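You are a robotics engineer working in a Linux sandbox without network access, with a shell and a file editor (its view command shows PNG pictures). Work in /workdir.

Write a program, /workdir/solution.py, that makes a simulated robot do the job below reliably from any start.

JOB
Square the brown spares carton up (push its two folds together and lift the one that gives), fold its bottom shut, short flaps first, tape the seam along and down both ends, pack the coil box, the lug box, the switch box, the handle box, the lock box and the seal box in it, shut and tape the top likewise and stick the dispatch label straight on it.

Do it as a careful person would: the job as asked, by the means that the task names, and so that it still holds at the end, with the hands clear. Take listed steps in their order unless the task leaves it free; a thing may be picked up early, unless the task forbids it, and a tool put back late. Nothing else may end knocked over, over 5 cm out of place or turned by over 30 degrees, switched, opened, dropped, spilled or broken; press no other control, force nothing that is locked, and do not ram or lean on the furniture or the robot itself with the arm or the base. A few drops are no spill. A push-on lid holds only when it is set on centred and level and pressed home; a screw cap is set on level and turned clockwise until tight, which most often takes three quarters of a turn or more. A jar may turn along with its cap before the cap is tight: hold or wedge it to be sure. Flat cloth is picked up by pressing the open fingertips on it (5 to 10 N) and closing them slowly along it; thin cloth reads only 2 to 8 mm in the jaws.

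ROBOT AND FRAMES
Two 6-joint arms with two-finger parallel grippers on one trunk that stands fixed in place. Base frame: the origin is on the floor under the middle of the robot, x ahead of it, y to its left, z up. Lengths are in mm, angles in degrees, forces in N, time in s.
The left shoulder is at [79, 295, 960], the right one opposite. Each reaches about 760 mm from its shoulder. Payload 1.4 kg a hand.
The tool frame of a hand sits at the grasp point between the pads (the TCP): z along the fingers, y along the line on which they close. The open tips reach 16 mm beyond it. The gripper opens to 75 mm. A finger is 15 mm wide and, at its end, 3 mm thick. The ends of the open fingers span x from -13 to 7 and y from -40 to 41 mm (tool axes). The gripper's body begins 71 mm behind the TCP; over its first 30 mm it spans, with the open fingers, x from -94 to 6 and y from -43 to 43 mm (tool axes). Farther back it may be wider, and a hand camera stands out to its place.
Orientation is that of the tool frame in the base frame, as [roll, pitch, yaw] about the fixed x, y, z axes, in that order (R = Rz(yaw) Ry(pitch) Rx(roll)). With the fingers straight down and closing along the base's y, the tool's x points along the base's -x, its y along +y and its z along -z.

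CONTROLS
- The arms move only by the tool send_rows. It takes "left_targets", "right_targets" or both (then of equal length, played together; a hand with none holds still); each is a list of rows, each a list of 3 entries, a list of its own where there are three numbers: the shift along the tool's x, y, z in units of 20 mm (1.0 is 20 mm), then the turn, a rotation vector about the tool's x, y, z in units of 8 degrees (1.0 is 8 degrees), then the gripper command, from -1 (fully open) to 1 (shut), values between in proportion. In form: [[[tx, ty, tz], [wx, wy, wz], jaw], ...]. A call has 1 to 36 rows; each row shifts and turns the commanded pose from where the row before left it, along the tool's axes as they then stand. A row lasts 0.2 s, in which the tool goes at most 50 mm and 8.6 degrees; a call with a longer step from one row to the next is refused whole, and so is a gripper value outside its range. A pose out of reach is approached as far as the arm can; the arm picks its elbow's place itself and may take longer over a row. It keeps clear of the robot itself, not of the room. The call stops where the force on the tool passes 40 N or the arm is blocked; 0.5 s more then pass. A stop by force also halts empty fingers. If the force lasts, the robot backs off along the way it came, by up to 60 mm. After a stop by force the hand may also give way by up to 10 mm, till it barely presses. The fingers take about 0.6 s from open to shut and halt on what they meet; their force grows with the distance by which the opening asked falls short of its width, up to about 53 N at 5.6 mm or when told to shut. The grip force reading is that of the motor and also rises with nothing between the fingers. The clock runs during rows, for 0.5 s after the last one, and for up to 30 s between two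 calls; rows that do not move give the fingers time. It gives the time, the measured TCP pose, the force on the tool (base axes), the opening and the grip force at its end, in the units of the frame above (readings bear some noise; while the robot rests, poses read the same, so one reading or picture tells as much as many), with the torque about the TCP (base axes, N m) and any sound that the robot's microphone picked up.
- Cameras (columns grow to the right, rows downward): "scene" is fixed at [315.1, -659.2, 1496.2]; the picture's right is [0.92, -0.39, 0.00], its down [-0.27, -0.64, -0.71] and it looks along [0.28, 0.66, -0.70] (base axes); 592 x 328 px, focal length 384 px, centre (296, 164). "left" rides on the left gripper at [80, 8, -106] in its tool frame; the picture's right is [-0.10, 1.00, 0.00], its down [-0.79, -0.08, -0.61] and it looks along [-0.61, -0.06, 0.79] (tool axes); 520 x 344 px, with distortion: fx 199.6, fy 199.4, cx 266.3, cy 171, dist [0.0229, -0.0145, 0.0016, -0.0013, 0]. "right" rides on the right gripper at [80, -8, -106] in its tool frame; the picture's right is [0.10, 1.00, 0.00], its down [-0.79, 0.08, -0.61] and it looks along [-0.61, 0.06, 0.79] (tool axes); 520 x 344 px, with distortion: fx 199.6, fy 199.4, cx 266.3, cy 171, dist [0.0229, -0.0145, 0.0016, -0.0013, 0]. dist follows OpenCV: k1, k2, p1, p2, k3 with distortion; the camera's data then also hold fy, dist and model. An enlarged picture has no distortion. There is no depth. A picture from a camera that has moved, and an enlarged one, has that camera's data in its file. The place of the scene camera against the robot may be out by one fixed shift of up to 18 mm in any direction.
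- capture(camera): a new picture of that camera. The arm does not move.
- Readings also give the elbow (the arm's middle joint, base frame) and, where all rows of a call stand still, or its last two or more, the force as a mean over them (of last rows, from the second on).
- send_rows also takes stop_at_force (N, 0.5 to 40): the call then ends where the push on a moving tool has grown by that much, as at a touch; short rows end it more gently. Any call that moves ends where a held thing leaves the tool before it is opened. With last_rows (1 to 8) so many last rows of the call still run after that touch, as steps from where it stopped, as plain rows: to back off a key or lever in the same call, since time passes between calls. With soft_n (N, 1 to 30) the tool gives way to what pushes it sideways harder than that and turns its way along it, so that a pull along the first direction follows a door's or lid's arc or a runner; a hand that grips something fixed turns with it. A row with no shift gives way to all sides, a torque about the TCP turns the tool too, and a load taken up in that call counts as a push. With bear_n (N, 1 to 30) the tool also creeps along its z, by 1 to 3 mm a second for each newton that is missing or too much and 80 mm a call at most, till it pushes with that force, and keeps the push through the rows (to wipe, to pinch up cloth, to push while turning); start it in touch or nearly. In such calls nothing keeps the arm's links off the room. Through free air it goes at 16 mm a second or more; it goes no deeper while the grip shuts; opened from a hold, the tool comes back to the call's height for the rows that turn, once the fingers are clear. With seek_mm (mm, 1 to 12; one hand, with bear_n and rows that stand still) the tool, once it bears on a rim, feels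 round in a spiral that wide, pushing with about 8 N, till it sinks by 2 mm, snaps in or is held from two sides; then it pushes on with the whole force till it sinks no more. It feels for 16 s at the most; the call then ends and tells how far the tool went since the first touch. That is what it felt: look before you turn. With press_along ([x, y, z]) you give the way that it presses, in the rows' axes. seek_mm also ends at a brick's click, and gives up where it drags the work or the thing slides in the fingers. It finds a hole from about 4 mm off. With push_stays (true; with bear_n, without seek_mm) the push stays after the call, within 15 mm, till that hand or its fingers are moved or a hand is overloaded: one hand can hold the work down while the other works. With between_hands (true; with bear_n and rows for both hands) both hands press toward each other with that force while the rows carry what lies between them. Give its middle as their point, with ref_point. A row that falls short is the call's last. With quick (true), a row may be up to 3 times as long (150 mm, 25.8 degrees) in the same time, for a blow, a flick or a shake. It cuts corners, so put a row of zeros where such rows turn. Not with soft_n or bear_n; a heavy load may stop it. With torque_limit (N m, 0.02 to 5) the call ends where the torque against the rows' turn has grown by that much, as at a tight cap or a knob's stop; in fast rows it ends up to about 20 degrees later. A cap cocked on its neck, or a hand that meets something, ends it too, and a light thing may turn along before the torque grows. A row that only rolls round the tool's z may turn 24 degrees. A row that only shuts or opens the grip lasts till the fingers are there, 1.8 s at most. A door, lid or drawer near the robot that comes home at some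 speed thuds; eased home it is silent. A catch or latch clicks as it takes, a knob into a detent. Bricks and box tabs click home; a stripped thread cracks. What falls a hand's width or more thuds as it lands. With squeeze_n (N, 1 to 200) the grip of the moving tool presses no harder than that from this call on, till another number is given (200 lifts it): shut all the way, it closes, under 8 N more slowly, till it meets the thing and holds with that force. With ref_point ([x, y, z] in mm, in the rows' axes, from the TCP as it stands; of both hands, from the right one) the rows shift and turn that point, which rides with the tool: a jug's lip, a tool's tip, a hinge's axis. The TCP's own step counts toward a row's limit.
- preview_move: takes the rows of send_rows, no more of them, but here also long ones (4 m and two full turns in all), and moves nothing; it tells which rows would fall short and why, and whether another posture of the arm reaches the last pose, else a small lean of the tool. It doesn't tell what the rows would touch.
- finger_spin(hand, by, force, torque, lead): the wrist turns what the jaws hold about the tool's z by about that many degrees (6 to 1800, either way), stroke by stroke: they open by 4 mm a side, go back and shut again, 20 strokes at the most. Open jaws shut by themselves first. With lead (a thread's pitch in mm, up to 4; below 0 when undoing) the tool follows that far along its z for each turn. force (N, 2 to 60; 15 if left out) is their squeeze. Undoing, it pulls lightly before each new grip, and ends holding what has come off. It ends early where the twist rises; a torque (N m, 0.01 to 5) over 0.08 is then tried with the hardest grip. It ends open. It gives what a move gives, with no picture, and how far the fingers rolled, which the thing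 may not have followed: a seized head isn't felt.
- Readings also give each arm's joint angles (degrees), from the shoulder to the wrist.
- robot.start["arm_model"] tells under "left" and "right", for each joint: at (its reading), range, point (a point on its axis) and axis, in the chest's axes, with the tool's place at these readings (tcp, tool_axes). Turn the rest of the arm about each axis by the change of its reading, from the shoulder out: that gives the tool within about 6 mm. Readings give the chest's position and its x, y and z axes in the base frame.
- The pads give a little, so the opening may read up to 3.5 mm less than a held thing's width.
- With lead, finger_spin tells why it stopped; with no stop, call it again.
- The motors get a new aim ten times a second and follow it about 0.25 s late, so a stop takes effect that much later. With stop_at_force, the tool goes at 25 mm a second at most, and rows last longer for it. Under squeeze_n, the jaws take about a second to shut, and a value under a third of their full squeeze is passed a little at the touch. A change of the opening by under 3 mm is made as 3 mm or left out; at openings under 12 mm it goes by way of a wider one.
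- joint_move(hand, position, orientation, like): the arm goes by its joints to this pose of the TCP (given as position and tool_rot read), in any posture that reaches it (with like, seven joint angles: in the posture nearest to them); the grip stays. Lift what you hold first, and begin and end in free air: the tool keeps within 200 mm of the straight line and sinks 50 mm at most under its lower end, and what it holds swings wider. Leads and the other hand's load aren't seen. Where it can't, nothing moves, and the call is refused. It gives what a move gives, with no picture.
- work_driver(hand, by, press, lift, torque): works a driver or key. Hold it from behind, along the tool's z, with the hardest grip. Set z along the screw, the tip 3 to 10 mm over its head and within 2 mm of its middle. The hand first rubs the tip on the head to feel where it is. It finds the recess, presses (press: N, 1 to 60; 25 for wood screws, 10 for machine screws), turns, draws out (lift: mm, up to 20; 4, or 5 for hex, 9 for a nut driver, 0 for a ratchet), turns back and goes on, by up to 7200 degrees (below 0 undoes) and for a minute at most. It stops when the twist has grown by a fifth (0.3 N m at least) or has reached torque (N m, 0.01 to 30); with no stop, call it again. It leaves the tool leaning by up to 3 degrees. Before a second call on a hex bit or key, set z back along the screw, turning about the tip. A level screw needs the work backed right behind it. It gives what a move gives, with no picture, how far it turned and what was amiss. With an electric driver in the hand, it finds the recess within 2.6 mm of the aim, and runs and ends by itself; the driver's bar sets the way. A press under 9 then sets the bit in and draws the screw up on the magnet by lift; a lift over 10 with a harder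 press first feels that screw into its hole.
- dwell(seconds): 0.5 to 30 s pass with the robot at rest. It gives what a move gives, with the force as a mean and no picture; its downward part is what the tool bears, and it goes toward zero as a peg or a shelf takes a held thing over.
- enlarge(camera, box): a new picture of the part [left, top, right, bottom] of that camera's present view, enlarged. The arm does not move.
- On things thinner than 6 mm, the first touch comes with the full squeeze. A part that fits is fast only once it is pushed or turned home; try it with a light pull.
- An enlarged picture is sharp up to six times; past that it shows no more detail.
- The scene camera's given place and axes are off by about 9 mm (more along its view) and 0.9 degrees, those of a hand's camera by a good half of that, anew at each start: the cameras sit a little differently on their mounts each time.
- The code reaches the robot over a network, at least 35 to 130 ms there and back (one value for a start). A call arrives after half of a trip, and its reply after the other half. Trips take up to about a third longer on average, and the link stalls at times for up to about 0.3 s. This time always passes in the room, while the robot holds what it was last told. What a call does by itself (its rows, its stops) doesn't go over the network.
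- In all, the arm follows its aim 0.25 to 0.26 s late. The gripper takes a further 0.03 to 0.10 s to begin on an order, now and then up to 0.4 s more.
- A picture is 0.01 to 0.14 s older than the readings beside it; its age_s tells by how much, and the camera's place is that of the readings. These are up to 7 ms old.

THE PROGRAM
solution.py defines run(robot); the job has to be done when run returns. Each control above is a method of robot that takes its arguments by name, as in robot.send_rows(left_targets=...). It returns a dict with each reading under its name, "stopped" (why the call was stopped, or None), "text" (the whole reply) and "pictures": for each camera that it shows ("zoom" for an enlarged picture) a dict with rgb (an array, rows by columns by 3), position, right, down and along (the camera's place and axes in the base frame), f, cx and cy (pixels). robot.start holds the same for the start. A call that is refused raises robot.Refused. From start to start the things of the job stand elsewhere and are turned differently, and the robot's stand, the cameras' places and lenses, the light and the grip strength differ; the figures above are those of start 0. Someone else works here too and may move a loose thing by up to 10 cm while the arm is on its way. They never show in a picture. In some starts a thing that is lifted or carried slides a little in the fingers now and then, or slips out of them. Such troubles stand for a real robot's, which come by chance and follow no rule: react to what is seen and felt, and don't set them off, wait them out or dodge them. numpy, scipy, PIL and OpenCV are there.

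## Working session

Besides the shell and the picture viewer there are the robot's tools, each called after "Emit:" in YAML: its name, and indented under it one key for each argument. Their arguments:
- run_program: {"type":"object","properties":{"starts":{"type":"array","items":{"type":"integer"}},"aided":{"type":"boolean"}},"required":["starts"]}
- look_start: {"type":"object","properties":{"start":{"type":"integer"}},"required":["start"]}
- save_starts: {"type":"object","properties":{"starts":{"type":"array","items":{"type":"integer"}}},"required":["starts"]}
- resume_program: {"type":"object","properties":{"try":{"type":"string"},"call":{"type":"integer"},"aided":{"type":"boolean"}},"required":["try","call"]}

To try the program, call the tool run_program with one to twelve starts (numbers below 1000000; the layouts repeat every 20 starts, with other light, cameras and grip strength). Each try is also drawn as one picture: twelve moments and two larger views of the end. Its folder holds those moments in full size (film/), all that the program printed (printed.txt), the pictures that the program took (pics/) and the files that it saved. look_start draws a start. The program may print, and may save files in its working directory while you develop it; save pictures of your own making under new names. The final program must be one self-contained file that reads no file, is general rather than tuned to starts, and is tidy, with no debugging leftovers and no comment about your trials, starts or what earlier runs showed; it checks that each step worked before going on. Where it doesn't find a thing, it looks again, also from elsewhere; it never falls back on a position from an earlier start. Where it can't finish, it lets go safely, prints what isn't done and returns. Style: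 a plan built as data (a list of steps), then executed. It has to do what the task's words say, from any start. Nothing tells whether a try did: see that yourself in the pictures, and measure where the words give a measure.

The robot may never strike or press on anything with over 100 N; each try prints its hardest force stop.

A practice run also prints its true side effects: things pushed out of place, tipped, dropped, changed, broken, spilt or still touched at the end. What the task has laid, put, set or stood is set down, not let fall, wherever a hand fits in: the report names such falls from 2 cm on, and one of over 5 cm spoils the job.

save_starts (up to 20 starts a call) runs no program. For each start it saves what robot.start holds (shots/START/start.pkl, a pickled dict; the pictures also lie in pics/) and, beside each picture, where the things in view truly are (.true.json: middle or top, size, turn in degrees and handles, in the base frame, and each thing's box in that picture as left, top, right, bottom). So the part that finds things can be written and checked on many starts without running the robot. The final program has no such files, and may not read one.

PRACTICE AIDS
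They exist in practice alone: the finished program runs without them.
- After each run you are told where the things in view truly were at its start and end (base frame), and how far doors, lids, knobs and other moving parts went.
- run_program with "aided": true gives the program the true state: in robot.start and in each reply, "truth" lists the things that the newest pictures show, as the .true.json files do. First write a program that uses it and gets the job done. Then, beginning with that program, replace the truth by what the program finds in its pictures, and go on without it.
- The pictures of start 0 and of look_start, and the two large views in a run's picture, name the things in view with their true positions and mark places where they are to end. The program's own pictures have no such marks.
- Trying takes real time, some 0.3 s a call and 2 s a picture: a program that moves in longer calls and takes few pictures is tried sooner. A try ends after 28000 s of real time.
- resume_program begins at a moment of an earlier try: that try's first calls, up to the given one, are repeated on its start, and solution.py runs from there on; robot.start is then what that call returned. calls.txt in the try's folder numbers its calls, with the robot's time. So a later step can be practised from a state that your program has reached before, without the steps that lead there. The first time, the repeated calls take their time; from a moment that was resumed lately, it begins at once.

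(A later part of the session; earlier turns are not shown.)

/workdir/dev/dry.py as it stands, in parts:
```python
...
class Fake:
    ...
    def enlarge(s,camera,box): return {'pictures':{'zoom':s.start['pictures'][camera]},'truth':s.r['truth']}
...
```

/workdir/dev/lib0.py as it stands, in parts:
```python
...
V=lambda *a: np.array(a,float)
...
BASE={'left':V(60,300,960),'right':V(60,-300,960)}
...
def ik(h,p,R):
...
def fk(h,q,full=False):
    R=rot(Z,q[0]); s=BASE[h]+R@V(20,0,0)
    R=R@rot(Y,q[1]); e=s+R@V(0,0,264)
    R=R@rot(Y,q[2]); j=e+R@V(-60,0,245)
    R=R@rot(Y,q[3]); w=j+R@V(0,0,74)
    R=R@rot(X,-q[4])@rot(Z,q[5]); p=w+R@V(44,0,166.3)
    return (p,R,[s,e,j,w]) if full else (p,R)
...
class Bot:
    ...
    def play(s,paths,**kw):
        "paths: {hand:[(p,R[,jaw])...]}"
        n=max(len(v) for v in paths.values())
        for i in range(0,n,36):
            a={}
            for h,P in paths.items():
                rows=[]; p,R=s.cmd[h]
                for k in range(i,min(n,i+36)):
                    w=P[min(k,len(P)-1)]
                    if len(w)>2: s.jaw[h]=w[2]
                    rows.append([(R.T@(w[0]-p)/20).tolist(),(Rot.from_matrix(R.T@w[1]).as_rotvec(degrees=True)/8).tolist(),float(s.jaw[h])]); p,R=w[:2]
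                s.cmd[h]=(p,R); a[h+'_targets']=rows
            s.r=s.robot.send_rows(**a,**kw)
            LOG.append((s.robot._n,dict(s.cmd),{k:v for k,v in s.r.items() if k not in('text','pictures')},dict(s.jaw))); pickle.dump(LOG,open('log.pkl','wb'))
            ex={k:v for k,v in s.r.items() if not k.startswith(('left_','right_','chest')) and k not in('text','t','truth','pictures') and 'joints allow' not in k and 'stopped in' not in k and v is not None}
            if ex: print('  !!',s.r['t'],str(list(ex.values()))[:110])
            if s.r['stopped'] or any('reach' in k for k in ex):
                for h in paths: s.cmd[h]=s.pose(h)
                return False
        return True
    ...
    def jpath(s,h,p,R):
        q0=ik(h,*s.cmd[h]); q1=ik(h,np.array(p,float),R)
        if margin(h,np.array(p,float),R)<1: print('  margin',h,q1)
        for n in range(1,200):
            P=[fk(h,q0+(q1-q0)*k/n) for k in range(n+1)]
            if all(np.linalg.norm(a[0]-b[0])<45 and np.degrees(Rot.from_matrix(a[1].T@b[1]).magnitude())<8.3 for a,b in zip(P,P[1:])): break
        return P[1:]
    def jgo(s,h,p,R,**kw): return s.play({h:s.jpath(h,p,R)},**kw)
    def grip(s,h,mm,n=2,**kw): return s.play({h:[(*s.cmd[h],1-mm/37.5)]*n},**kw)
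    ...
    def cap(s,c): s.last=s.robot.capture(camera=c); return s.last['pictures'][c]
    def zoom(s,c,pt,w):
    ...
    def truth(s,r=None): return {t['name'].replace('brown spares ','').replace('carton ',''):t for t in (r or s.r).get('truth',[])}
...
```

```bash
cd /workdir; cat dev/e14.py; cat dev/mk.sh
```

```text
def run(robot):
    b=Bot(robot); b.cap('scene'); b.cap('right'); b.jaw={'left':1,'right':1}; b.grip('left',0,1)
    def th():
        T=b.truth(); return T.get('left wall',T.get('right wall',{'now':-1}))['now']
    for k,(la,toe,gap) in enumerate(((57,30,0),(50,25,0),(45,25,0),(62,38,0),(52,12,0),(50,25,3),(38,0,3),(44,0,0),(40,25,0),(38,0,0))):
        T=b.truth(); c=np.array(T['carton']['centre']); c[2]=740; yaw=T['carton']['yaw']
        u=rot(Z,yaw)@X; v=rot(Z,yaw)@Y
        P=lambda a,bb,z: c+a*u+bb*v+z*Z
        RL=rot(Z,toe)@frame(u*cs(la)[1]-Z*cs(la)[0],x=-v); RR=rot(Z,-toe)@frame(-u*cs(la)[1]-Z*cs(la)[0],x=-v)
        H=lambda o,z,zr,F,N,Nr: (tipload('left',P(-112-o,0,z),RL,u*F-N*Z),tipload('right',P(262+o,0,zr),RR,-u*F-Nr*Z))
        b.jaw={h:1-gap/37.5 for h in BASE}
        L,R=H(25,40,40,0,0,0); b.play({'left':b.jpath('left',*L),'right':b.jpath('right',*R)})
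        b.both(*H(20,2,2,0,0,0),15); b.both(*H(20,2,2,0,2,2),8); b.both(*H(0,2,2,7,2,2),8); t0=th()
        b.both(*H(0,2,2,12,5,1),8)
        for F in range(12,38,3):
            b.both(*H(0,2,22,F,6,1),8)
            if th()>t0+.25: break
        print((la,toe,gap),t0,F,th(),I(b.r['left_position']),I(b.r['right_position']),I(b.r['left_ft_force']),I(b.r['right_ft_force']),b.r['right_finger_gap'])
        b.both(*H(0,2,3,5,0,0),12); b.both(*H(25,10,10,0,0,0),12)
        b.go('right',*tipload('right',P(280,0,40),RR,0*Z)); b.go('right',*tipload('right',P(200,0,15),RR,0*Z));  b.go('right',*tipload('right',P(200,0,10),RR,-4*Z)); b.go('right',*tipload('right',P(200,0,40),RR,0*Z))
#!/bin/bash
# mk.sh exp start | mk.sh exp run call
cd /workdir; cat dev/lib0.py > solution.py
if [ -n "$3" ]; then python3 - $2 $3 >> solution.py <<'P'
import sys,pickle,glob,base64
d=glob.glob(f'/workdir/runs/{sys.argv[1]}_*')[0]
L=pickle.load(open(d+'/log.pkl','rb'))
t=[float(l.split()[1]) for l in open(d+'/calls.txt') if l.split()[0]==sys.argv[2]][0]
e=min(L,key=lambda e:abs(e[2]['t']-t)); assert abs(e[2]['t']-t)<.11,(t,e[2]['t'])
pickle.dump(e,open('/tmp/resume.pkl','wb'))
print('RESUME=pickle.loads(bytes.fromhex(%r))'%pickle.dumps((int(sys.argv[2]),{h:(c[0].tolist(),c[1].tolist()) for h,c in e[1].items()},e[3] if len(e)>3 else None)).hex())
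P
S=$(ls -d runs/$2_* | sed 's/.*start\([0-9]*\).*/\1/'); R=r
else S=$2; R=; fi
cat dev/$1.py >> solution.py
python3 dev/dry.py $S $R 2>&1 | grep -E "margin|Error|error|line [0-9]" | head -30
true
```

Emit:
resume_program:
  try: "010_start7"
  call: 16
  aided: true

```text
start 7: the program crashed; ended at 124 s after 78 calls; force stops 0; side effects: none; picture: runs/028_start7/film.png
truly, at the start (base frame, mm): brown spares carton middle [430.0, -90.0, 742.0], turned -90.0 degrees; coil box middle [488.0, 293.0, 759.0], turned -1.0 degrees; brown spares carton inside top [385.0, -90.0, 818.0], turned -90.0 degrees; lug box middle [342.0, 326.0, 757.0], turned 164.0 degrees; switch box middle [434.0, 60.0, 755.0], turned 12.0 degrees; handle box middle [275.0, 266.0, 754.0], turned -1.0 degrees; lock box middle [288.0, 160.0, 753.0], turned 34.0 degrees; seal box middle [414.0, 139.0, 752.0], turned 17.0 degrees; dispatch label middle [590.0, 130.0, 815.0], turned -90.0 degrees; brown spares carton front bottom flap middle [341.0, -90.0, 742.0], turned to 0.0 degrees (shut 90.0, open 0.0); brown spares carton left bottom flap middle [345.0, -55.0, 748.0], turned to 0.0 degrees (shut 90.0, open 0.0); brown spares carton back bottom flap middle [341.0, -240.0, 751.0], turned to 0.0 degrees (shut 90.0, open 0.0); brown spares carton left wall middle [430.0, -55.0, 748.0], turned to 2.0 degrees (shut 90.0, open 0.0); brown spares carton back wall middle [430.0, -240.0, 751.0], turned to 178.0 degrees (shut 90.0, open 0.0); brown spares carton left top flap middle [515.0, -55.0, 748.0], turned to 0.0 degrees (shut 90.0, open 0.0); brown spares carton front top flap middle [519.0, -90.0, 742.0], turned to 0.0 degrees (shut 90.0, open 0.0)
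truly, at the end (base frame, mm): brown spares carton middle [414.0, -133.0, 742.0], turned -79.0 degrees; coil box middle [488.0, 293.0, 759.0], turned -1.0 degrees; lug box middle [342.0, 326.0, 757.0], turned 164.0 degrees; switch box middle [438.0, 384.0, 755.0], turned 90.0 degrees; lock box middle [288.0, 160.0, 753.0], turned 34.0 degrees; seal box middle [395.0, 243.0, 752.0], turned 91.0 degrees; dispatch label middle [590.0, 130.0, 815.0], turned -90.0 degrees; brown spares carton back wall middle [441.0, -280.0, 751.0], turned to 178.0 degrees (shut 90.0, open 0.0); brown spares carton left wall middle [407.0, -98.0, 748.0], turned to 2.0 degrees (shut 90.0, open 0.0); brown spares carton left bottom flap middle [324.0, -114.0, 748.0], turned to 0.0 degrees (shut 90.0, open 0.0); brown spares carton back bottom flap middle [354.0, -296.0, 751.0], turned to 0.0 degrees (shut 90.0, open 0.0); brown spares carton back top flap middle [528.0, -264.0, 751.0], turned to 0.0 degrees (shut 90.0, open 0.0); brown spares carton left top flap middle [491.0, -83.0, 748.0], turned to 0.0 degrees (shut 90.0, open 0.0); brown spares carton front top flap middle [501.0, -116.0, 742.0], turned to 0.0 degrees (shut 90.0, open 0.0); label feeder middle [616.0, 130.0, 777.0], turned -90.0 degrees; leaflet middle [819.0, -230.0, 873.0], turned -90.0 degrees
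truly, parts that move: brown spares carton front bottom flap turns from 90 (shut) to 0 (open) degrees: 0 at the start, 0 to 0 on the way, 0 at the end; brown spares carton left bottom flap turns from 90 (shut) to 0 (open) degrees: 0 at the start, 0 to 0 on the way, 0 at the end; brown spares carton back bottom flap turns from 90 (shut) to 0 (open) degrees: 0 at the start, 0 to 0 on the way, 0 at the end; brown spares carton left wall turns from 90 (shut) to 0 (open) degrees: 2 at the start, 2 to 5.9 on the way, 2 at the end; brown spares carton back wall turns from 90 (shut) to 0 (open) degrees: 178 at the start, 174.2 to 178 on the way, 178 at the end; brown spares carton left top flap turns from 90 (shut) to 0 (open) degrees: 0 at the start, 0 to 0 on the way, 0 at the end; brown spares carton front top flap turns from 90 (shut) to 0 (open) degrees: 0 at the start, 0 to 0 on the way, 0 at the end; brown spares carton back top flap turns from 90 (shut) to 0 (open) degrees: 0 at the start, 0 to 0 on the way, 0 at the end
8.9 [2]
  !! 70.0 ['', 2]
  margin right [-22.4  71.7  63.2  87.8  59.  -19.8]
  !! 71.0 ['', 2]
  margin right [-21.6  72.   63.6  89.9  60.4 -19.4]
  !! 71.9 ['', 2]
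  margin right [-20.8  72.3  64.   92.   61.7 -19. ]
  !! 72.7 ['row 1 (row 1: joint 4 at its end (1 is at the shoulder); short by 4.0 mm and 2.0 degrees)', '', 2]
  margin right [-20.   72.6  64.4  94.1  63.1 -18.5]
  !! 73.8 ['stopped in row 3 (right hand): the arm was blocked; the commanded pose is now the measured one', 'row 2 (row
(50, 25, 0) 2.0 36 2.0 (372,-100,851) (432,-300,827) (1,0,0) (0,1,0) 0.0
  !! 76.3 ['', 3]
  !! 77.8 [3]
  !! 78.5 [3]
  !! 79.7 [3]
  !! 80.5 [3]
  !! 81.4 [3]
  !! 82.4 [3]
  !! 83.5 [3]
  !! 84.5 [3]
  !! 86.7 [3]
  !! 88.0 [3]
  !! 89.2 [3]
  !! 90.3 [3]
  !! 91.5 [3]
  !! 92.7 [3]
(45, 25, 0) 2.0 21 5.9 (376,-12,756) (455,-390,771) (-8,25,12) (4,-19,1) 0.0
  !! 94.6 [3]
  !! 96.2 [3]
  !! 96.9 [3]
  !! 98.1 [3]
  !! 98.8 [3]
  !! 99.8 [3]
  !! 101.0 [3]
  !! 102.1 [3]
  !! 103.4 [3]
  !! 105.3 ['stopped in row 7 (right hand): the arm was blocked (forearm on something outside); the commanded pose is now
  !! 107.3 ['', 4]
  !! 108.4 ['', 4]
  !! 109.4 ['', 4]
  !! 110.5 ['', 4]
  !! 111.4 ['', 4]
  !! 112.6 ['', 4]
  !! 113.5 ['', 4]
  !! 114.6 ['', 4]
  !! 115.5 ['', 4]
  !! 116.5 ['stopped in row 2 (right hand): the arm was blocked; the commanded pose is now the measured one', '', 5]
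(62, 38, 0) 2.0 36 2.0 (338,-92,824) (423,-307,830) (0,-1,0) (0,0,0) 0.0
  !! 117.9 ['stopped in row 5 (right hand): the arm was blocked; the commanded pose is now the measured one', '', 6]
  !! 119.7 ['stopped in row 7 (right hand): the arm was blocked (forearm on something outside); the commanded pose is now
  !! 120.7 ['', 7]
  !! 121.8 [7]
  !! 122.6 [7]
  !! 123.6 [7]
  margin none right [ 468.5 -427.3  789.9]
  margin right None
Traceback (most recent call last):
  File "solution.py", line 171, in run
    L,R=H(25,40,40,0,0,0); b.play({'left':b.jpath('left',*L),'right':b.jpath('right',*R)})
                                                                     ~~~~~~~^^^^^^^^^^^^
  File "solution.py", line 111, in jpath
    P=[fk(h,q0+(q1-q0)*k/n) for k in range(n+1)]
                ~~^~~
TypeError: unsupported operand type(s) for -: 'NoneType' and 'float'
```

```bash
cd /workdir; head -40 runs/028_start7/printed.txt | cut -c1-220; python3 - <<'P'
import pickle
L=pickle.load(open('runs/028_start7/log.pkl','rb'))
seen=set()
for n,c,r,j in L:
    for k,v in r.items():
        if not k.startswith(('left_','right_','chest')) and k not in('t','truth') and (k,str(v)[:30]) not in seen and v is not None:
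            seen.add((k,str(v)[:30])); print(n,r['t'],k[:200],'::',str(v)[:200])
P
```

```text
(57, 30, 0) 2.0 36 2.0 (359,-44,796) (378,-260,818) (1,1,1) (-1,0,1) 0.0
  !! 52.2 ['stopped in row 9 (right hand): the arm was blocked; the commanded pose is now the measured one', '', 1]
  !! 53.4 ['stopped in row 4 (right hand): the arm was blocked (forearm on something outside); the commanded pose is now
  !! 54.4 [2]
  !! 55.5 [2]
  !! 56.3 [2]
  !! 57.2 [2]
  !! 58.6 [2]
  !! 59.8 [2]
  !! 60.7 [2]
  !! 62.9 [2]
  !! 64.2 [2]
  !! 65.4 [2]
  !! 66.5 [2]
  !! 67.7 ['', 2]
  !! 68.9 [2]
  !! 70.0 ['', 2]
  margin right [-22.4  71.7  63.2  87.8  59.  -19.8]
  !! 71.0 ['', 2]
  margin right [-21.6  72.   63.6  89.9  60.4 -19.4]
  !! 71.9 ['', 2]
  margin right [-20.8  72.3  64.   92.   61.7 -19. ]
  !! 72.7 ['row 1 (row 1: joint 4 at its end (1 is at the shoulder); short by 4.0 mm and 2.0 degrees)', '', 2]
  margin right [-20.   72.6  64.4  94.1  63.1 -18.5]
  !! 73.8 ['stopped in row 3 (right hand): the arm was blocked; the commanded pose is now the measured one', 'row 2 (row
(50, 25, 0) 2.0 36 2.0 (372,-100,851) (432,-300,827) (1,0,0) (0,1,0) 0.0
  !! 76.3 ['', 3]
  !! 77.8 [3]
  !! 78.5 [3]
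  !! 79.7 [3]
  !! 80.5 [3]
  !! 81.4 [3]
  !! 82.4 [3]
  !! 83.5 [3]
  !! 84.5 [3]
  !! 86.7 [3]
  !! 88.0 [3]
  !! 89.2 [3]
  !! 90.3 [3]
  !! 91.5 [3]
4 32.8 left joints allow a turn about the tool's z of :: [130.0, -110.0]
5 35.5 left joints allow a turn about the tool's z of :: [180.0, -50.0]
5 35.5 right joints allow a turn about the tool's z of :: [130.0, -110.0]
6 36.6 left joints allow a turn about the tool's z of :: [190.0, -50.0]
8 39.4 right joints allow a turn about the tool's z of :: [120.0, -120.0]
18 49.9 left joints allow a turn about the tool's z of :: [190.0, -40.0]
19 52.2 stopped :: stopped in row 9 (right hand): the arm was blocked; the commanded pose is now the measured one
19 52.2 the right forearm leant on something, up to 17 N :: 
19 52.2 stops so far :: 1
19 52.2 stopped in row 9 (right hand) :: the arm was blocked; the commanded pose is now the measured one
20 53.4 stopped :: stopped in row 4 (right hand): the arm was blocked (forearm on something outside); the commanded pose is now the measured one
20 53.4 the right forearm leant on something, up to 13 N :: 
20 53.4 stops so far :: 2
20 53.4 stopped in row 4 (right hand) :: the arm was blocked (forearm on something outside); the commanded pose is now the measured one
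22 55.5 right joints allow a turn about the tool's z of :: [110.0, -130.0]
25 58.6 left joints allow a turn about the tool's z of :: [200.0, -40.0]
25 58.6 right joints allow a turn about the tool's z of :: [150.0, -90.0]
28 62.9 right joints allow a turn about the tool's z of :: [140.0, -90.0]
32 67.7 right joints allow a turn about the tool's z of :: [140.0, -100.0]
32 67.7 the right forearm leant on something, up to 5 N :: 
34 70.0 left joints allow a turn about the tool's z of :: [200.0, -30.0]
36 71.9 right joints allow a turn about the tool's z of :: [140.0, 0.0]
36 71.9 the right forearm leant on something, up to 9 N :: 
37 72.7 right hand out of reach, approached as far as the arm can :: row 1 (row 1: joint 4 at its end (1 is at the shoulder); short by 4.0 mm and 2.0 degrees)
37 72.7 the right forearm leant on something, up to 7 N :: 
38 73.8 stopped :: stopped in row 3 (right hand): the arm was blocked; the commanded pose is now the measured one
38 73.8 right hand out of reach, approached as far as the arm can :: row 2 (row 2: joint 4 at its end (1 is at the shoulder); short by 6.0 mm and 3.0 degrees)
38 73.8 the right forearm leant on something, up to 18 N :: 
38 73.8 stops so far :: 3
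38 73.8 stopped in row 3 (right hand) :: the arm was blocked; the commanded pose is now the measured one
60 101.0 left joints allow a turn about the tool's z of :: [190.0, -30.0]
61 102.1 left joints allow a turn about the tool's z of :: [150.0, -30.0]
63 105.3 stopped :: stopped in row 7 (right hand): the arm was blocked (forearm on something outside); the commanded pose is now the measured one
63 105.3 the right forearm leant on something, up to 175 N :: 
63 105.3 stops so far :: 4
63 105.3 stopped in row 7 (right hand) :: the arm was blocked (forearm on something outside); the commanded pose is now the measured one
67 110.5 the right forearm leant on something, up to 14 N :: 
68 111.4 the right forearm leant on something, up to 15 N :: 
70 113.5 left joints allow a turn about the tool's z of :: [150.0, -20.0]
73 116.5 stopped :: stopped in row 2 (right hand): the arm was blocked; the commanded pose is now the measured one
73 116.5 the right forearm leant on something, up to 22 N :: 
73 116.5 stops so far :: 5
73 116.5 stopped in row 2 (right hand) :: the arm was blocked; the commanded pose is now the measured one
74 117.9 stopped :: stopped in row 5 (right hand): the arm was blocked; the commanded pose is now the measured one
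74 117.9 the right forearm leant on something, up to 41 N :: 
74 117.9 stops so far :: 6
74 117.9 stopped in row 5 (right hand) :: the arm was blocked; the commanded pose is now the measured one
75 119.7 right joints allow a turn about the tool's z of :: [130.0, -100.0]
75 119.7 the right forearm leant on something, up to 16 N :: 
75 119.7 stops so far :: 7
76 120.7 the right forearm leant on something, up to 8 N :: 
```

View /workdir/runs/028_start7/film.png

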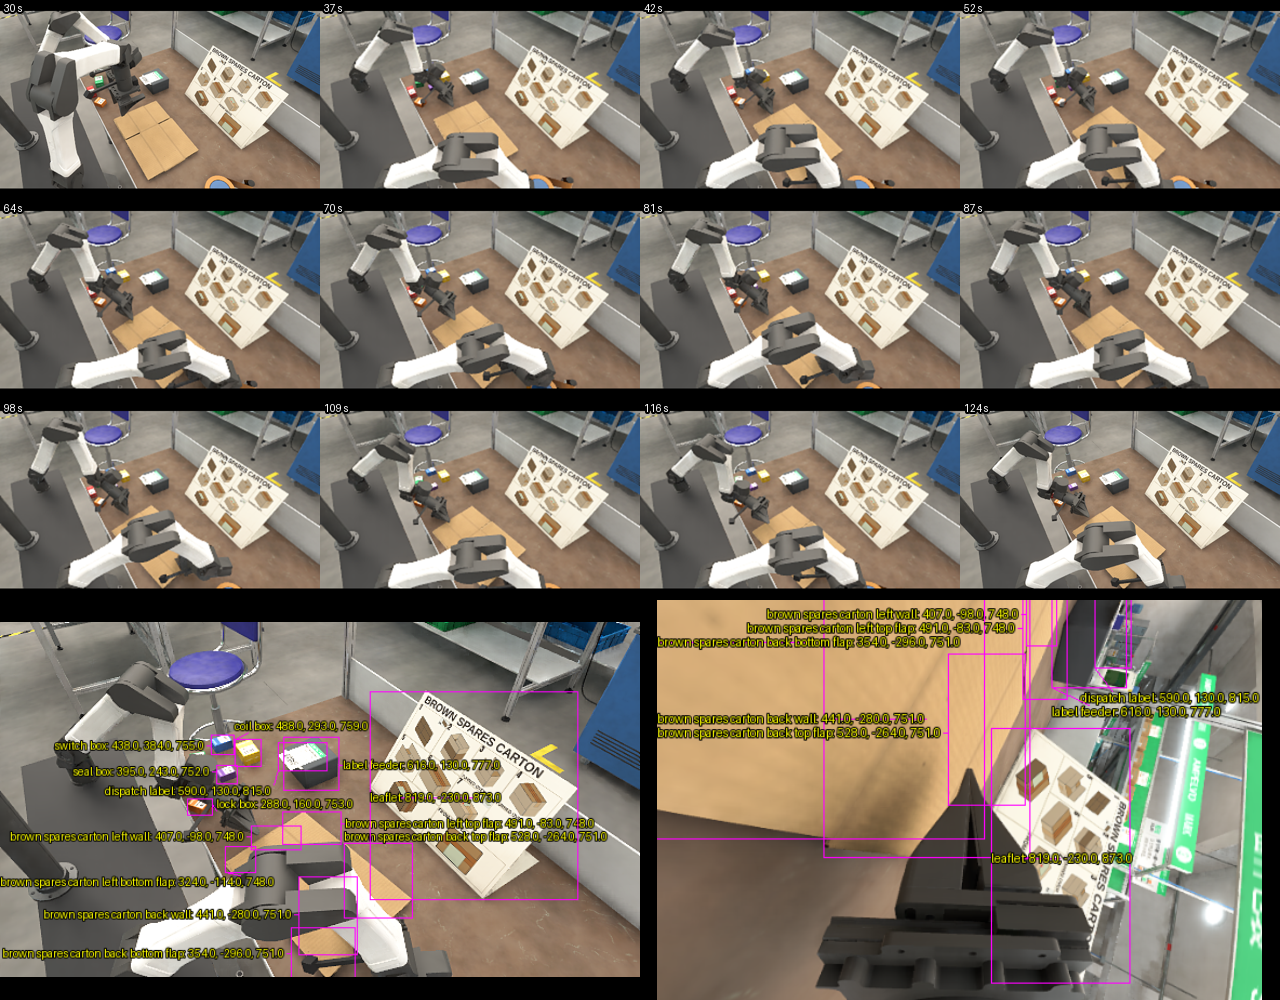

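```bash
cd /workdir; ls shots/7 shots/7/* | head -20; python3 - <<'P'
import json,glob
f=sorted(glob.glob('shots/7/**/*scene*.true.json',recursive=True))[0]
T=json.load(open(f))
for t in (T if isinstance(T,list) else T['things']): print({k:v for k,v in t.items() if k not in('box',)})
P
ls runs/028_start7/pics | head; cat dev/e5.py
```

```text
shots/7/start.pkl

shots/7:
pics
start.pkl

shots/7/pics:
000_left.json
000_left.png
000_left.true.json
000_right.json
000_right.png
000_right.true.json
000_scene.json
000_scene.png
000_scene.true.json
{'name': 'brown spares carton', 'centre': [430.0, -90.0, 742.0], 'size': [220.0, 101.0, 4.0], 'yaw': -90.0, 'tilt': 0, 'foot_top_z': [740.0, 743.0]}
{'name': 'coil box', 'centre': [488.0, 293.0, 759.0], 'size': [52.0, 70.0, 38.0], 'yaw': -1.0, 'tilt': 0, 'foot_top_z': [740.0, 778.0]}
{'name': 'brown spares carton inside', 'top': [385.0, -90.0, 818.0], 'size': [208.0, 138.0], 'yaw': -90.0}
{'name': 'lug box', 'centre': [342.0, 326.0, 757.0], 'size': [46.0, 66.0, 34.0], 'yaw': 164.0, 'tilt': 0, 'foot_top_z': [740.0, 774.0]}
{'name': 'switch box', 'centre': [434.0, 60.0, 755.0], 'size': [40.0, 58.0, 30.0], 'yaw': 12.0, 'tilt': 0, 'foot_top_z': [740.0, 770.0]}
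{'name': 'handle box', 'centre': [275.0, 266.0, 754.0], 'size': [36.0, 74.0, 28.0], 'yaw': -1.0, 'tilt': 0, 'foot_top_z': [740.0, 768.0]}
{'name': 'lock box', 'centre': [288.0, 160.0, 753.0], 'size': [42.0, 50.0, 26.0], 'yaw': 34.0, 'tilt': 0, 'foot_top_z': [740.0, 766.0]}
{'name': 'seal box', 'centre': [414.0, 139.0, 752.0], 'size': [34.0, 48.0, 24.0], 'yaw': 17.0, 'tilt': 0, 'foot_top_z': [740.0, 764.0]}
{'name': 'dispatch label', 'centre': [590.0, 130.0, 815.0], 'size': [76.0, 114.0, 0.0], 'yaw': -90.0, 'tilt': 0, 'foot_top_z': [814.0, 816.0]}
{'name': 'brown spares carton front bottom flap', 'centre': [341.0, -90.0, 742.0], 'handles': [[311.0, -54.0, 742.0]], 'moves': 'turns', 'axis': [0.0, 1.0, 0.0], 'pivot': [379.0, -90.0, 742.0], 'now': 0.0, 'shut_open': [90.0, 0.0]}
{'name': 'brown spares carton left bottom flap', 'centre': [345.0, -55.0, 748.0], 'handles': [[315.0, -79.0, 749.0]], 'moves': 'turns', 'axis': [0.0, -1.0, 0.03], 'pivot': [383.0, -55.0, 748.0], 'now': 0.0, 'shut_open': [90.0, 0.0]}
{'name': 'brown spares carton back bottom flap', 'centre': [341.0, -240.0, 751.0], 'handles': [[311.0, -276.0, 751.0]], 'moves': 'turns', 'axis': [0.0, -1.0, 0.0], 'pivot': [379.0, -240.0, 751.0], 'now': 0.0, 'shut_open': [90.0, 0.0]}
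{'name': 'brown spares carton left wall', 'centre': [430.0, -55.0, 748.0], 'moves': 'turns', 'axis': [-1.0, 0.0, 0.0], 'pivot': [430.0, -130.0, 749.0], 'now': 2.0, 'shut_open': [90.0, 0.0]}
{'name': 'brown spares carton back wall', 'centre': [430.0, -240.0, 751.0], 'moves': 'turns', 'axis': [-1.0, 0.0, 0.0], 'pivot': [430.0, -350.0, 749.0], 'now': 178.0, 'shut_open': [90.0, 0.0]}
{'name': 'brown spares carton left top flap', 'centre': [515.0, -55.0, 748.0], 'handles': [[545.0, -55.0, 748.0]], 'moves': 'turns', 'axis': [0.0, 1.0, -0.03], 'pivot': [477.0, -55.0, 748.0], 'now': 0.0, 'shut_open': [90.0, 0.0]}
{'name': 'brown spares carton front top flap', 'centre': [519.0, -90.0, 742.0], 'handles': [[549.0, -90.0, 742.0]], 'moves': 'turns', 'axis': [0.0, -1.0, 0.0], 'pivot': [481.0, -90.0, 742.0], 'now': 0.0, 'shut_open': [90.0, 0.0]}
024_scene.json
024_scene.png
025_right.json
025_right.png
def run(robot):
    b=Bot(robot)
    c=V(429,-77,740); yaw=-92
    u=rot(Z,yaw)@X; v=rot(Z,yaw)@Y
    P=lambda a,bb,z: c+a*u+bb*v+z*Z
    def snap(): b.zoom('scene',P(0,0,80),700)
    b.go('left',b.cmd['left'][0]+V(0,30,60)); b.jaw['left']=0; b.jgo('left',V(330,220,960),down(-50,30)); b.cap('left')
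    def at(th): return P(85+150*cs(th)[0],0,21+150*cs(th)[1])
    RR=down(60,0); b.jaw['right']=1
    b.go('right',at(77)+30*Z+30*u,RR); b.go('right',at(77)+30*Z); b.go('right',*loaded('right',at(77),RR,-5*Z-1*u),step=12); b.show('right')
    for th in (90,110,130,148,130,110,92):
        b.go('right',*loaded('right',at(th),RR,-5*Z-1*u),step=10); b.show('right',th)
    b.go('right',at(92)+40*Z,RR,step=15); b.show('right'); b.jgo('right',V(350,-330,950),down(30,20)); b.cap('right'); b.cap('scene')
    T=b.truth(b.last); c=V(*T['carton']['centre'][:2],740); yaw=T['carton']['yaw']; u=rot(Z,yaw)@X; v=rot(Z,yaw)@Y
    def hands(o,phi,F,out=0):
        r=[]
        for h,n in(('left',u),('right',-u)):
            c_,s_=cs(phi); d=v*s_-Z*c_; R=frame(n*.62+d*.78,x=-(v*c_+Z*s_))
            r.append(loaded(h,o-n*(114+out)-R[:,2]*15,R,n*F))
        return r
    o=P(-25,0,77); b.jaw={'left':1,'right':1}
    L,R=hands(o+20*Z,55,0,40); b.play({'left':b.jpath('left',*L),'right':b.jpath('right',*R)})
    b.both(*hands(o,55,0,10),15); b.both(*hands(o,55,4),8); b.show('left'); b.show('right')
    for phi,z in((55,100),(35,150),(15,160),(-5,160),(-20,150)):
        b.both(*hands(P(-25,0,z+15),phi,4),15,4); b.show('right')
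    snap(); b.both(*hands(P(-25,0,149),-20,4),5); b.show('right'); b.both(*hands(P(-25,0,149),-20,0,30),8); b.show('right'); snap(); b.cap('right')
    b.grip('left',0,1)
```

```bash
cd /workdir; cat dev/mont.py; python3 dev/mont.py pics/m.png 4 0.8 $(for i in $(seq 0 19); do echo shots/$i/pics/000_scene.png; done); cat dev/dry.py
```

```text
import sys,cv2,numpy as np,glob
# usage: mont.py out cols scale files...
out,cols,sc=sys.argv[1],int(sys.argv[2]),float(sys.argv[3])
import os
if os.path.exists(out): os.remove(out)
ims=[]
for f in [g for g in sys.argv[4:] if os.path.exists(g)]:
    im=cv2.imread(f); im=cv2.resize(im,None,fx=sc,fy=sc,interpolation=cv2.INTER_CUBIC if sc>1 else cv2.INTER_AREA)
    lab=f.split('/')[-1][:-4]
    if 'runs/' in f: lab=f.split('runs/')[1].split('/')[0].replace('start','s')+' '+lab
    cv2.putText(im,lab,(3,14),0,.45,(0,0,0),3);cv2.putText(im,lab,(3,14),0,.45,(0,255,255),1); ims.append(im)
H=max(i.shape[0] for i in ims);W=max(i.shape[1] for i in ims)
rows=(len(ims)+cols-1)//cols
M=np.zeros((rows*H,cols*W,3),np.uint8)
for k,i in enumerate(ims): M[k//cols*H:k//cols*H+i.shape[0],k%cols*W:k%cols*W+i.shape[1]]=i
cv2.imwrite(out,M)
"kinematic dry run of solution.py: dry.py START"
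import sys,runpy,pickle,json,numpy as np
from scipy.spatial.transform import Rotation as Rot
i=int(sys.argv[1])
class Fake:
    class Refused(Exception): pass
    def __init__(s):
        s.start=pickle.load(open(f'/workdir/shots/{i}/start.pkl','rb')); T={}
        for c in ['scene','left','right']:
            for t in json.load(open(f'/workdir/shots/{i}/pics/000_{c}.true.json'))['things']: T[t['name']]=t
        s.start['truth']=list(T.values())
        if len(sys.argv)>2: s.start.update(pickle.load(open('/tmp/resume.pkl','rb'))[2])
        s.r=dict(s.start); s._n=0
    def send_rows(s,**k):
        s.r=dict(s.r); s._n+=1
        for h in('left','right'):
            rows=k.get(h+'_targets')
            if not rows: continue
            p=np.array(s.r[h+'_position']);R=Rot.from_euler('xyz',s.r[h+'_tool_rot'],degrees=True)
            for t,w,j in rows:
                assert np.linalg.norm(t)<=2.5 and np.linalg.norm(w)<=1.075 and abs(j)<=1,(t,w,j)
                p=p+R.apply(np.array(t)*20);R=R*Rot.from_rotvec(np.array(w)*8,degrees=True)
            s.r[h+'_position']=list(p);s.r[h+'_tool_rot']=list(R.as_euler('xyz',degrees=True)); s.r[h+'_finger_gap']=37.5*(1-j); n=len(rows)
        s.r['t']=round(s.r['t']+.6+.2*n,1)
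        return s.r
    def dwell(s,**k): return s.r
    def capture(s,camera): return s.r
    def enlarge(s,camera,box): return {'pictures':{'zoom':s.start['pictures'][camera]},'truth':s.r['truth']}
import os;os.chdir('/tmp')
runpy.run_path('/workdir/solution.py')['run'](Fake())
```

View /workdir/pics/m.png

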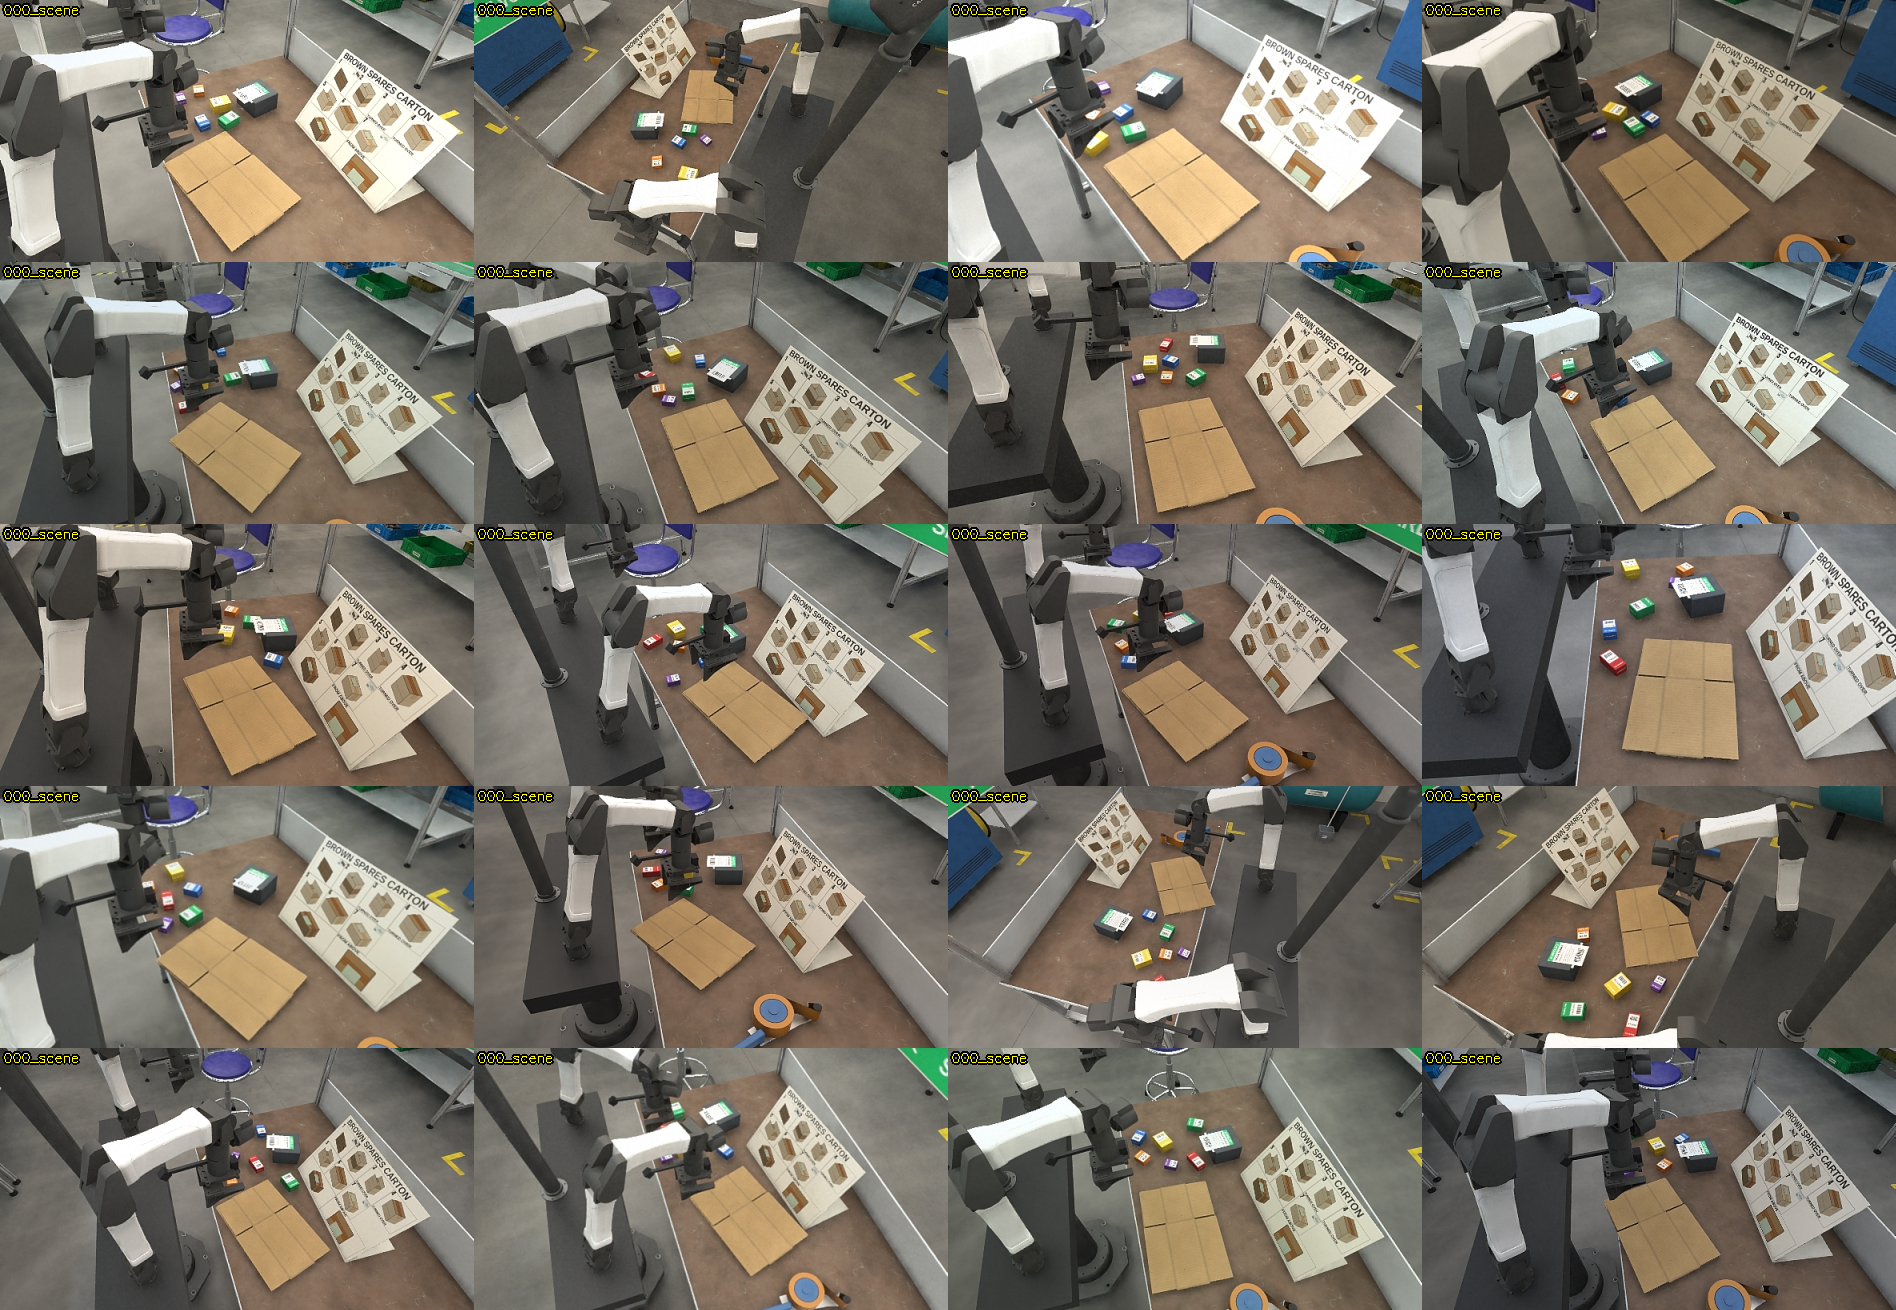

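```bash
cd /workdir; python3 - <<'P'
import cv2,glob,json
f=sorted(glob.glob('runs/02*/pics/*zoom.png'))[:3]
for x in f: print(x,cv2.imread(x).shape, open(x[:-4]+'.json').read()[:400])
print(open('shots/7/pics/000_left.json').read())
print(json.load(open('shots/7/pics/000_left.true.json'))['things'][:3])
P
sed -i "s/and 'stopped in' not in k/and 'stopped in' not in k and 'so far' not in k/" dev/lib0.py
cat > dev/e15.py <<'P'
CAM={'left':(V(80,8,-106),np.array([[-.1,1,0],[-.79,-.08,-.61],[-.61,-.06,.79]])),'right':(V(80,-8,-106),np.array([[.1,1,0],[-.79,.08,-.61],[-.61,.06,.79]]))}
def run(robot):
    b=Bot(robot); rng=np.random.default_rng(1)
    park={'left':fk('left',V(55,5,95,60,0,0)),'right':fk('right',V(-15,-35,105,70,0,0))}
    b.play({h:b.jpath(h,*park[h]) for h in BASE}); pic=b.cap('scene'); b.cap('right'); b.grip('left',75,1)
    T=b.truth(); T.update(b.truth(b.last)); pickle.dump(T,open('truth.pkl','wb'))
    H,W=pic['rgb'].shape[:2]
    for i in range(2):
        for j in range(2): robot.enlarge(camera='scene',box=[i*W/2,j*H/2,(i+1)*W/2,(j+1)*H/2])
    t=T.get('back wall'); c=V(*t['centre'])+V(0,70,0)
    for h in BASE:
        Q=[]
        while len(Q)<400:
            q=rng.uniform(V(-80,-30,40,-80,-60,-112),V(80,70,150,84,60,112)); p,R,J=fk(h,q,True)
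            cam=p+R@CAM[h][0]; d=CAM[h][1]@R.T@(c-cam); sg=1 if h=='left' else -1
            if not(230<p[0]<520 and -150<sg*p[1]<520 and 860<p[2]<1050 and R[2,2]<-.45 and cam[2]>900 and cam[0]>200 and J[3][0]>200): continue
            if d[2]>0 and abs(d[0]/d[2])<.7 and -.55<d[1]/d[2]<.15: Q.append(q)
        S=[Q[0]]
        for k in range(21): S.append(max(Q,key=lambda q:min(np.linalg.norm((q-s)*V(2,1.5,1.5,1,1.5,.7)) for s in S)))
        q=ik(h,*b.cmd[h])
        while S:
            i=min(range(len(S)),key=lambda i:np.linalg.norm(S[i]-q)); q=S.pop(i)
            b.jgo(h,*fk(h,q)); b.grip(h,75 if len(S)%4 else 0,2); b.cap(h)
        b.jgo(h,*park[h])
P
cat dev/lib0.py dev/e15.py > solution.py; sed -i "s/def capture(s,camera): return s.r/def capture(s,camera): return s.r/" dev/dry.py; bash dev/mk.sh e15 7
```

```text
runs/020_start7/pics/208_zoom.png (328, 592, 3) {"position": [192.9, -640.1, 1520.7], "right": [0.8549, -0.5188, 0.0], "down": [-0.3689, -0.6079, -0.7031], "along": [0.3648, 0.6011, -0.7111], "f": 910.4, "cx": 376.1, "cy": 166.1, "age_s": 0.095}
runs/021_start7/pics/206_zoom.png (328, 592, 3) {"position": [192.9, -640.1, 1520.7], "right": [0.8549, -0.5188, 0.0], "down": [-0.3689, -0.6079, -0.7031], "along": [0.3648, 0.6011, -0.7111], "f": 910.4, "cx": 376.1, "cy": 166.1, "age_s": 0.065}
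runs/022_start7/pics/244_zoom.png (328, 592, 3) {"position": [192.9, -640.1, 1520.7], "right": [0.8549, -0.5188, 0.0], "down": [-0.3689, -0.6079, -0.7031], "along": [0.3648, 0.6011, -0.7111], "f": 881.8, "cx": 360.1, "cy": 137.3, "age_s": 0.108}
{"position": [217.7, 159.8, 1113.0], "right": [0.0966, 0.9953, -0.0043], "down": [0.7887, -0.0739, 0.6102], "along": [0.607, -0.0624, -0.7922], "f": 199.6, "cx": 266.3, "cy": 171.0, "fy": 199.4, "dist": [0.0229, -0.0145, 0.0016, -0.0013, 0], "model": "radial", "age_s": 0.043}
[{'name': 'brown spares carton', 'centre': [430.0, -90.0, 742.0], 'size': [220.0, 101.0, 4.0], 'yaw': -90.0, 'tilt': 0, 'foot_top_z': [740.0, 743.0], 'box': [122, 120, 214, 162]}, {'name': 'coil box', 'centre': [488.0, 293.0, 759.0], 'size': [52.0, 70.0, 38.0], 'yaw': -1.0, 'tilt': 0, 'foot_top_z': [740.0, 778.0], 'box': [321, 144, 357, 174]}, {'name': 'brown spares carton inside', 'top': [385.0, -90.0, 818.0], 'size': [208.0, 138.0], 'yaw': -90.0}]
```

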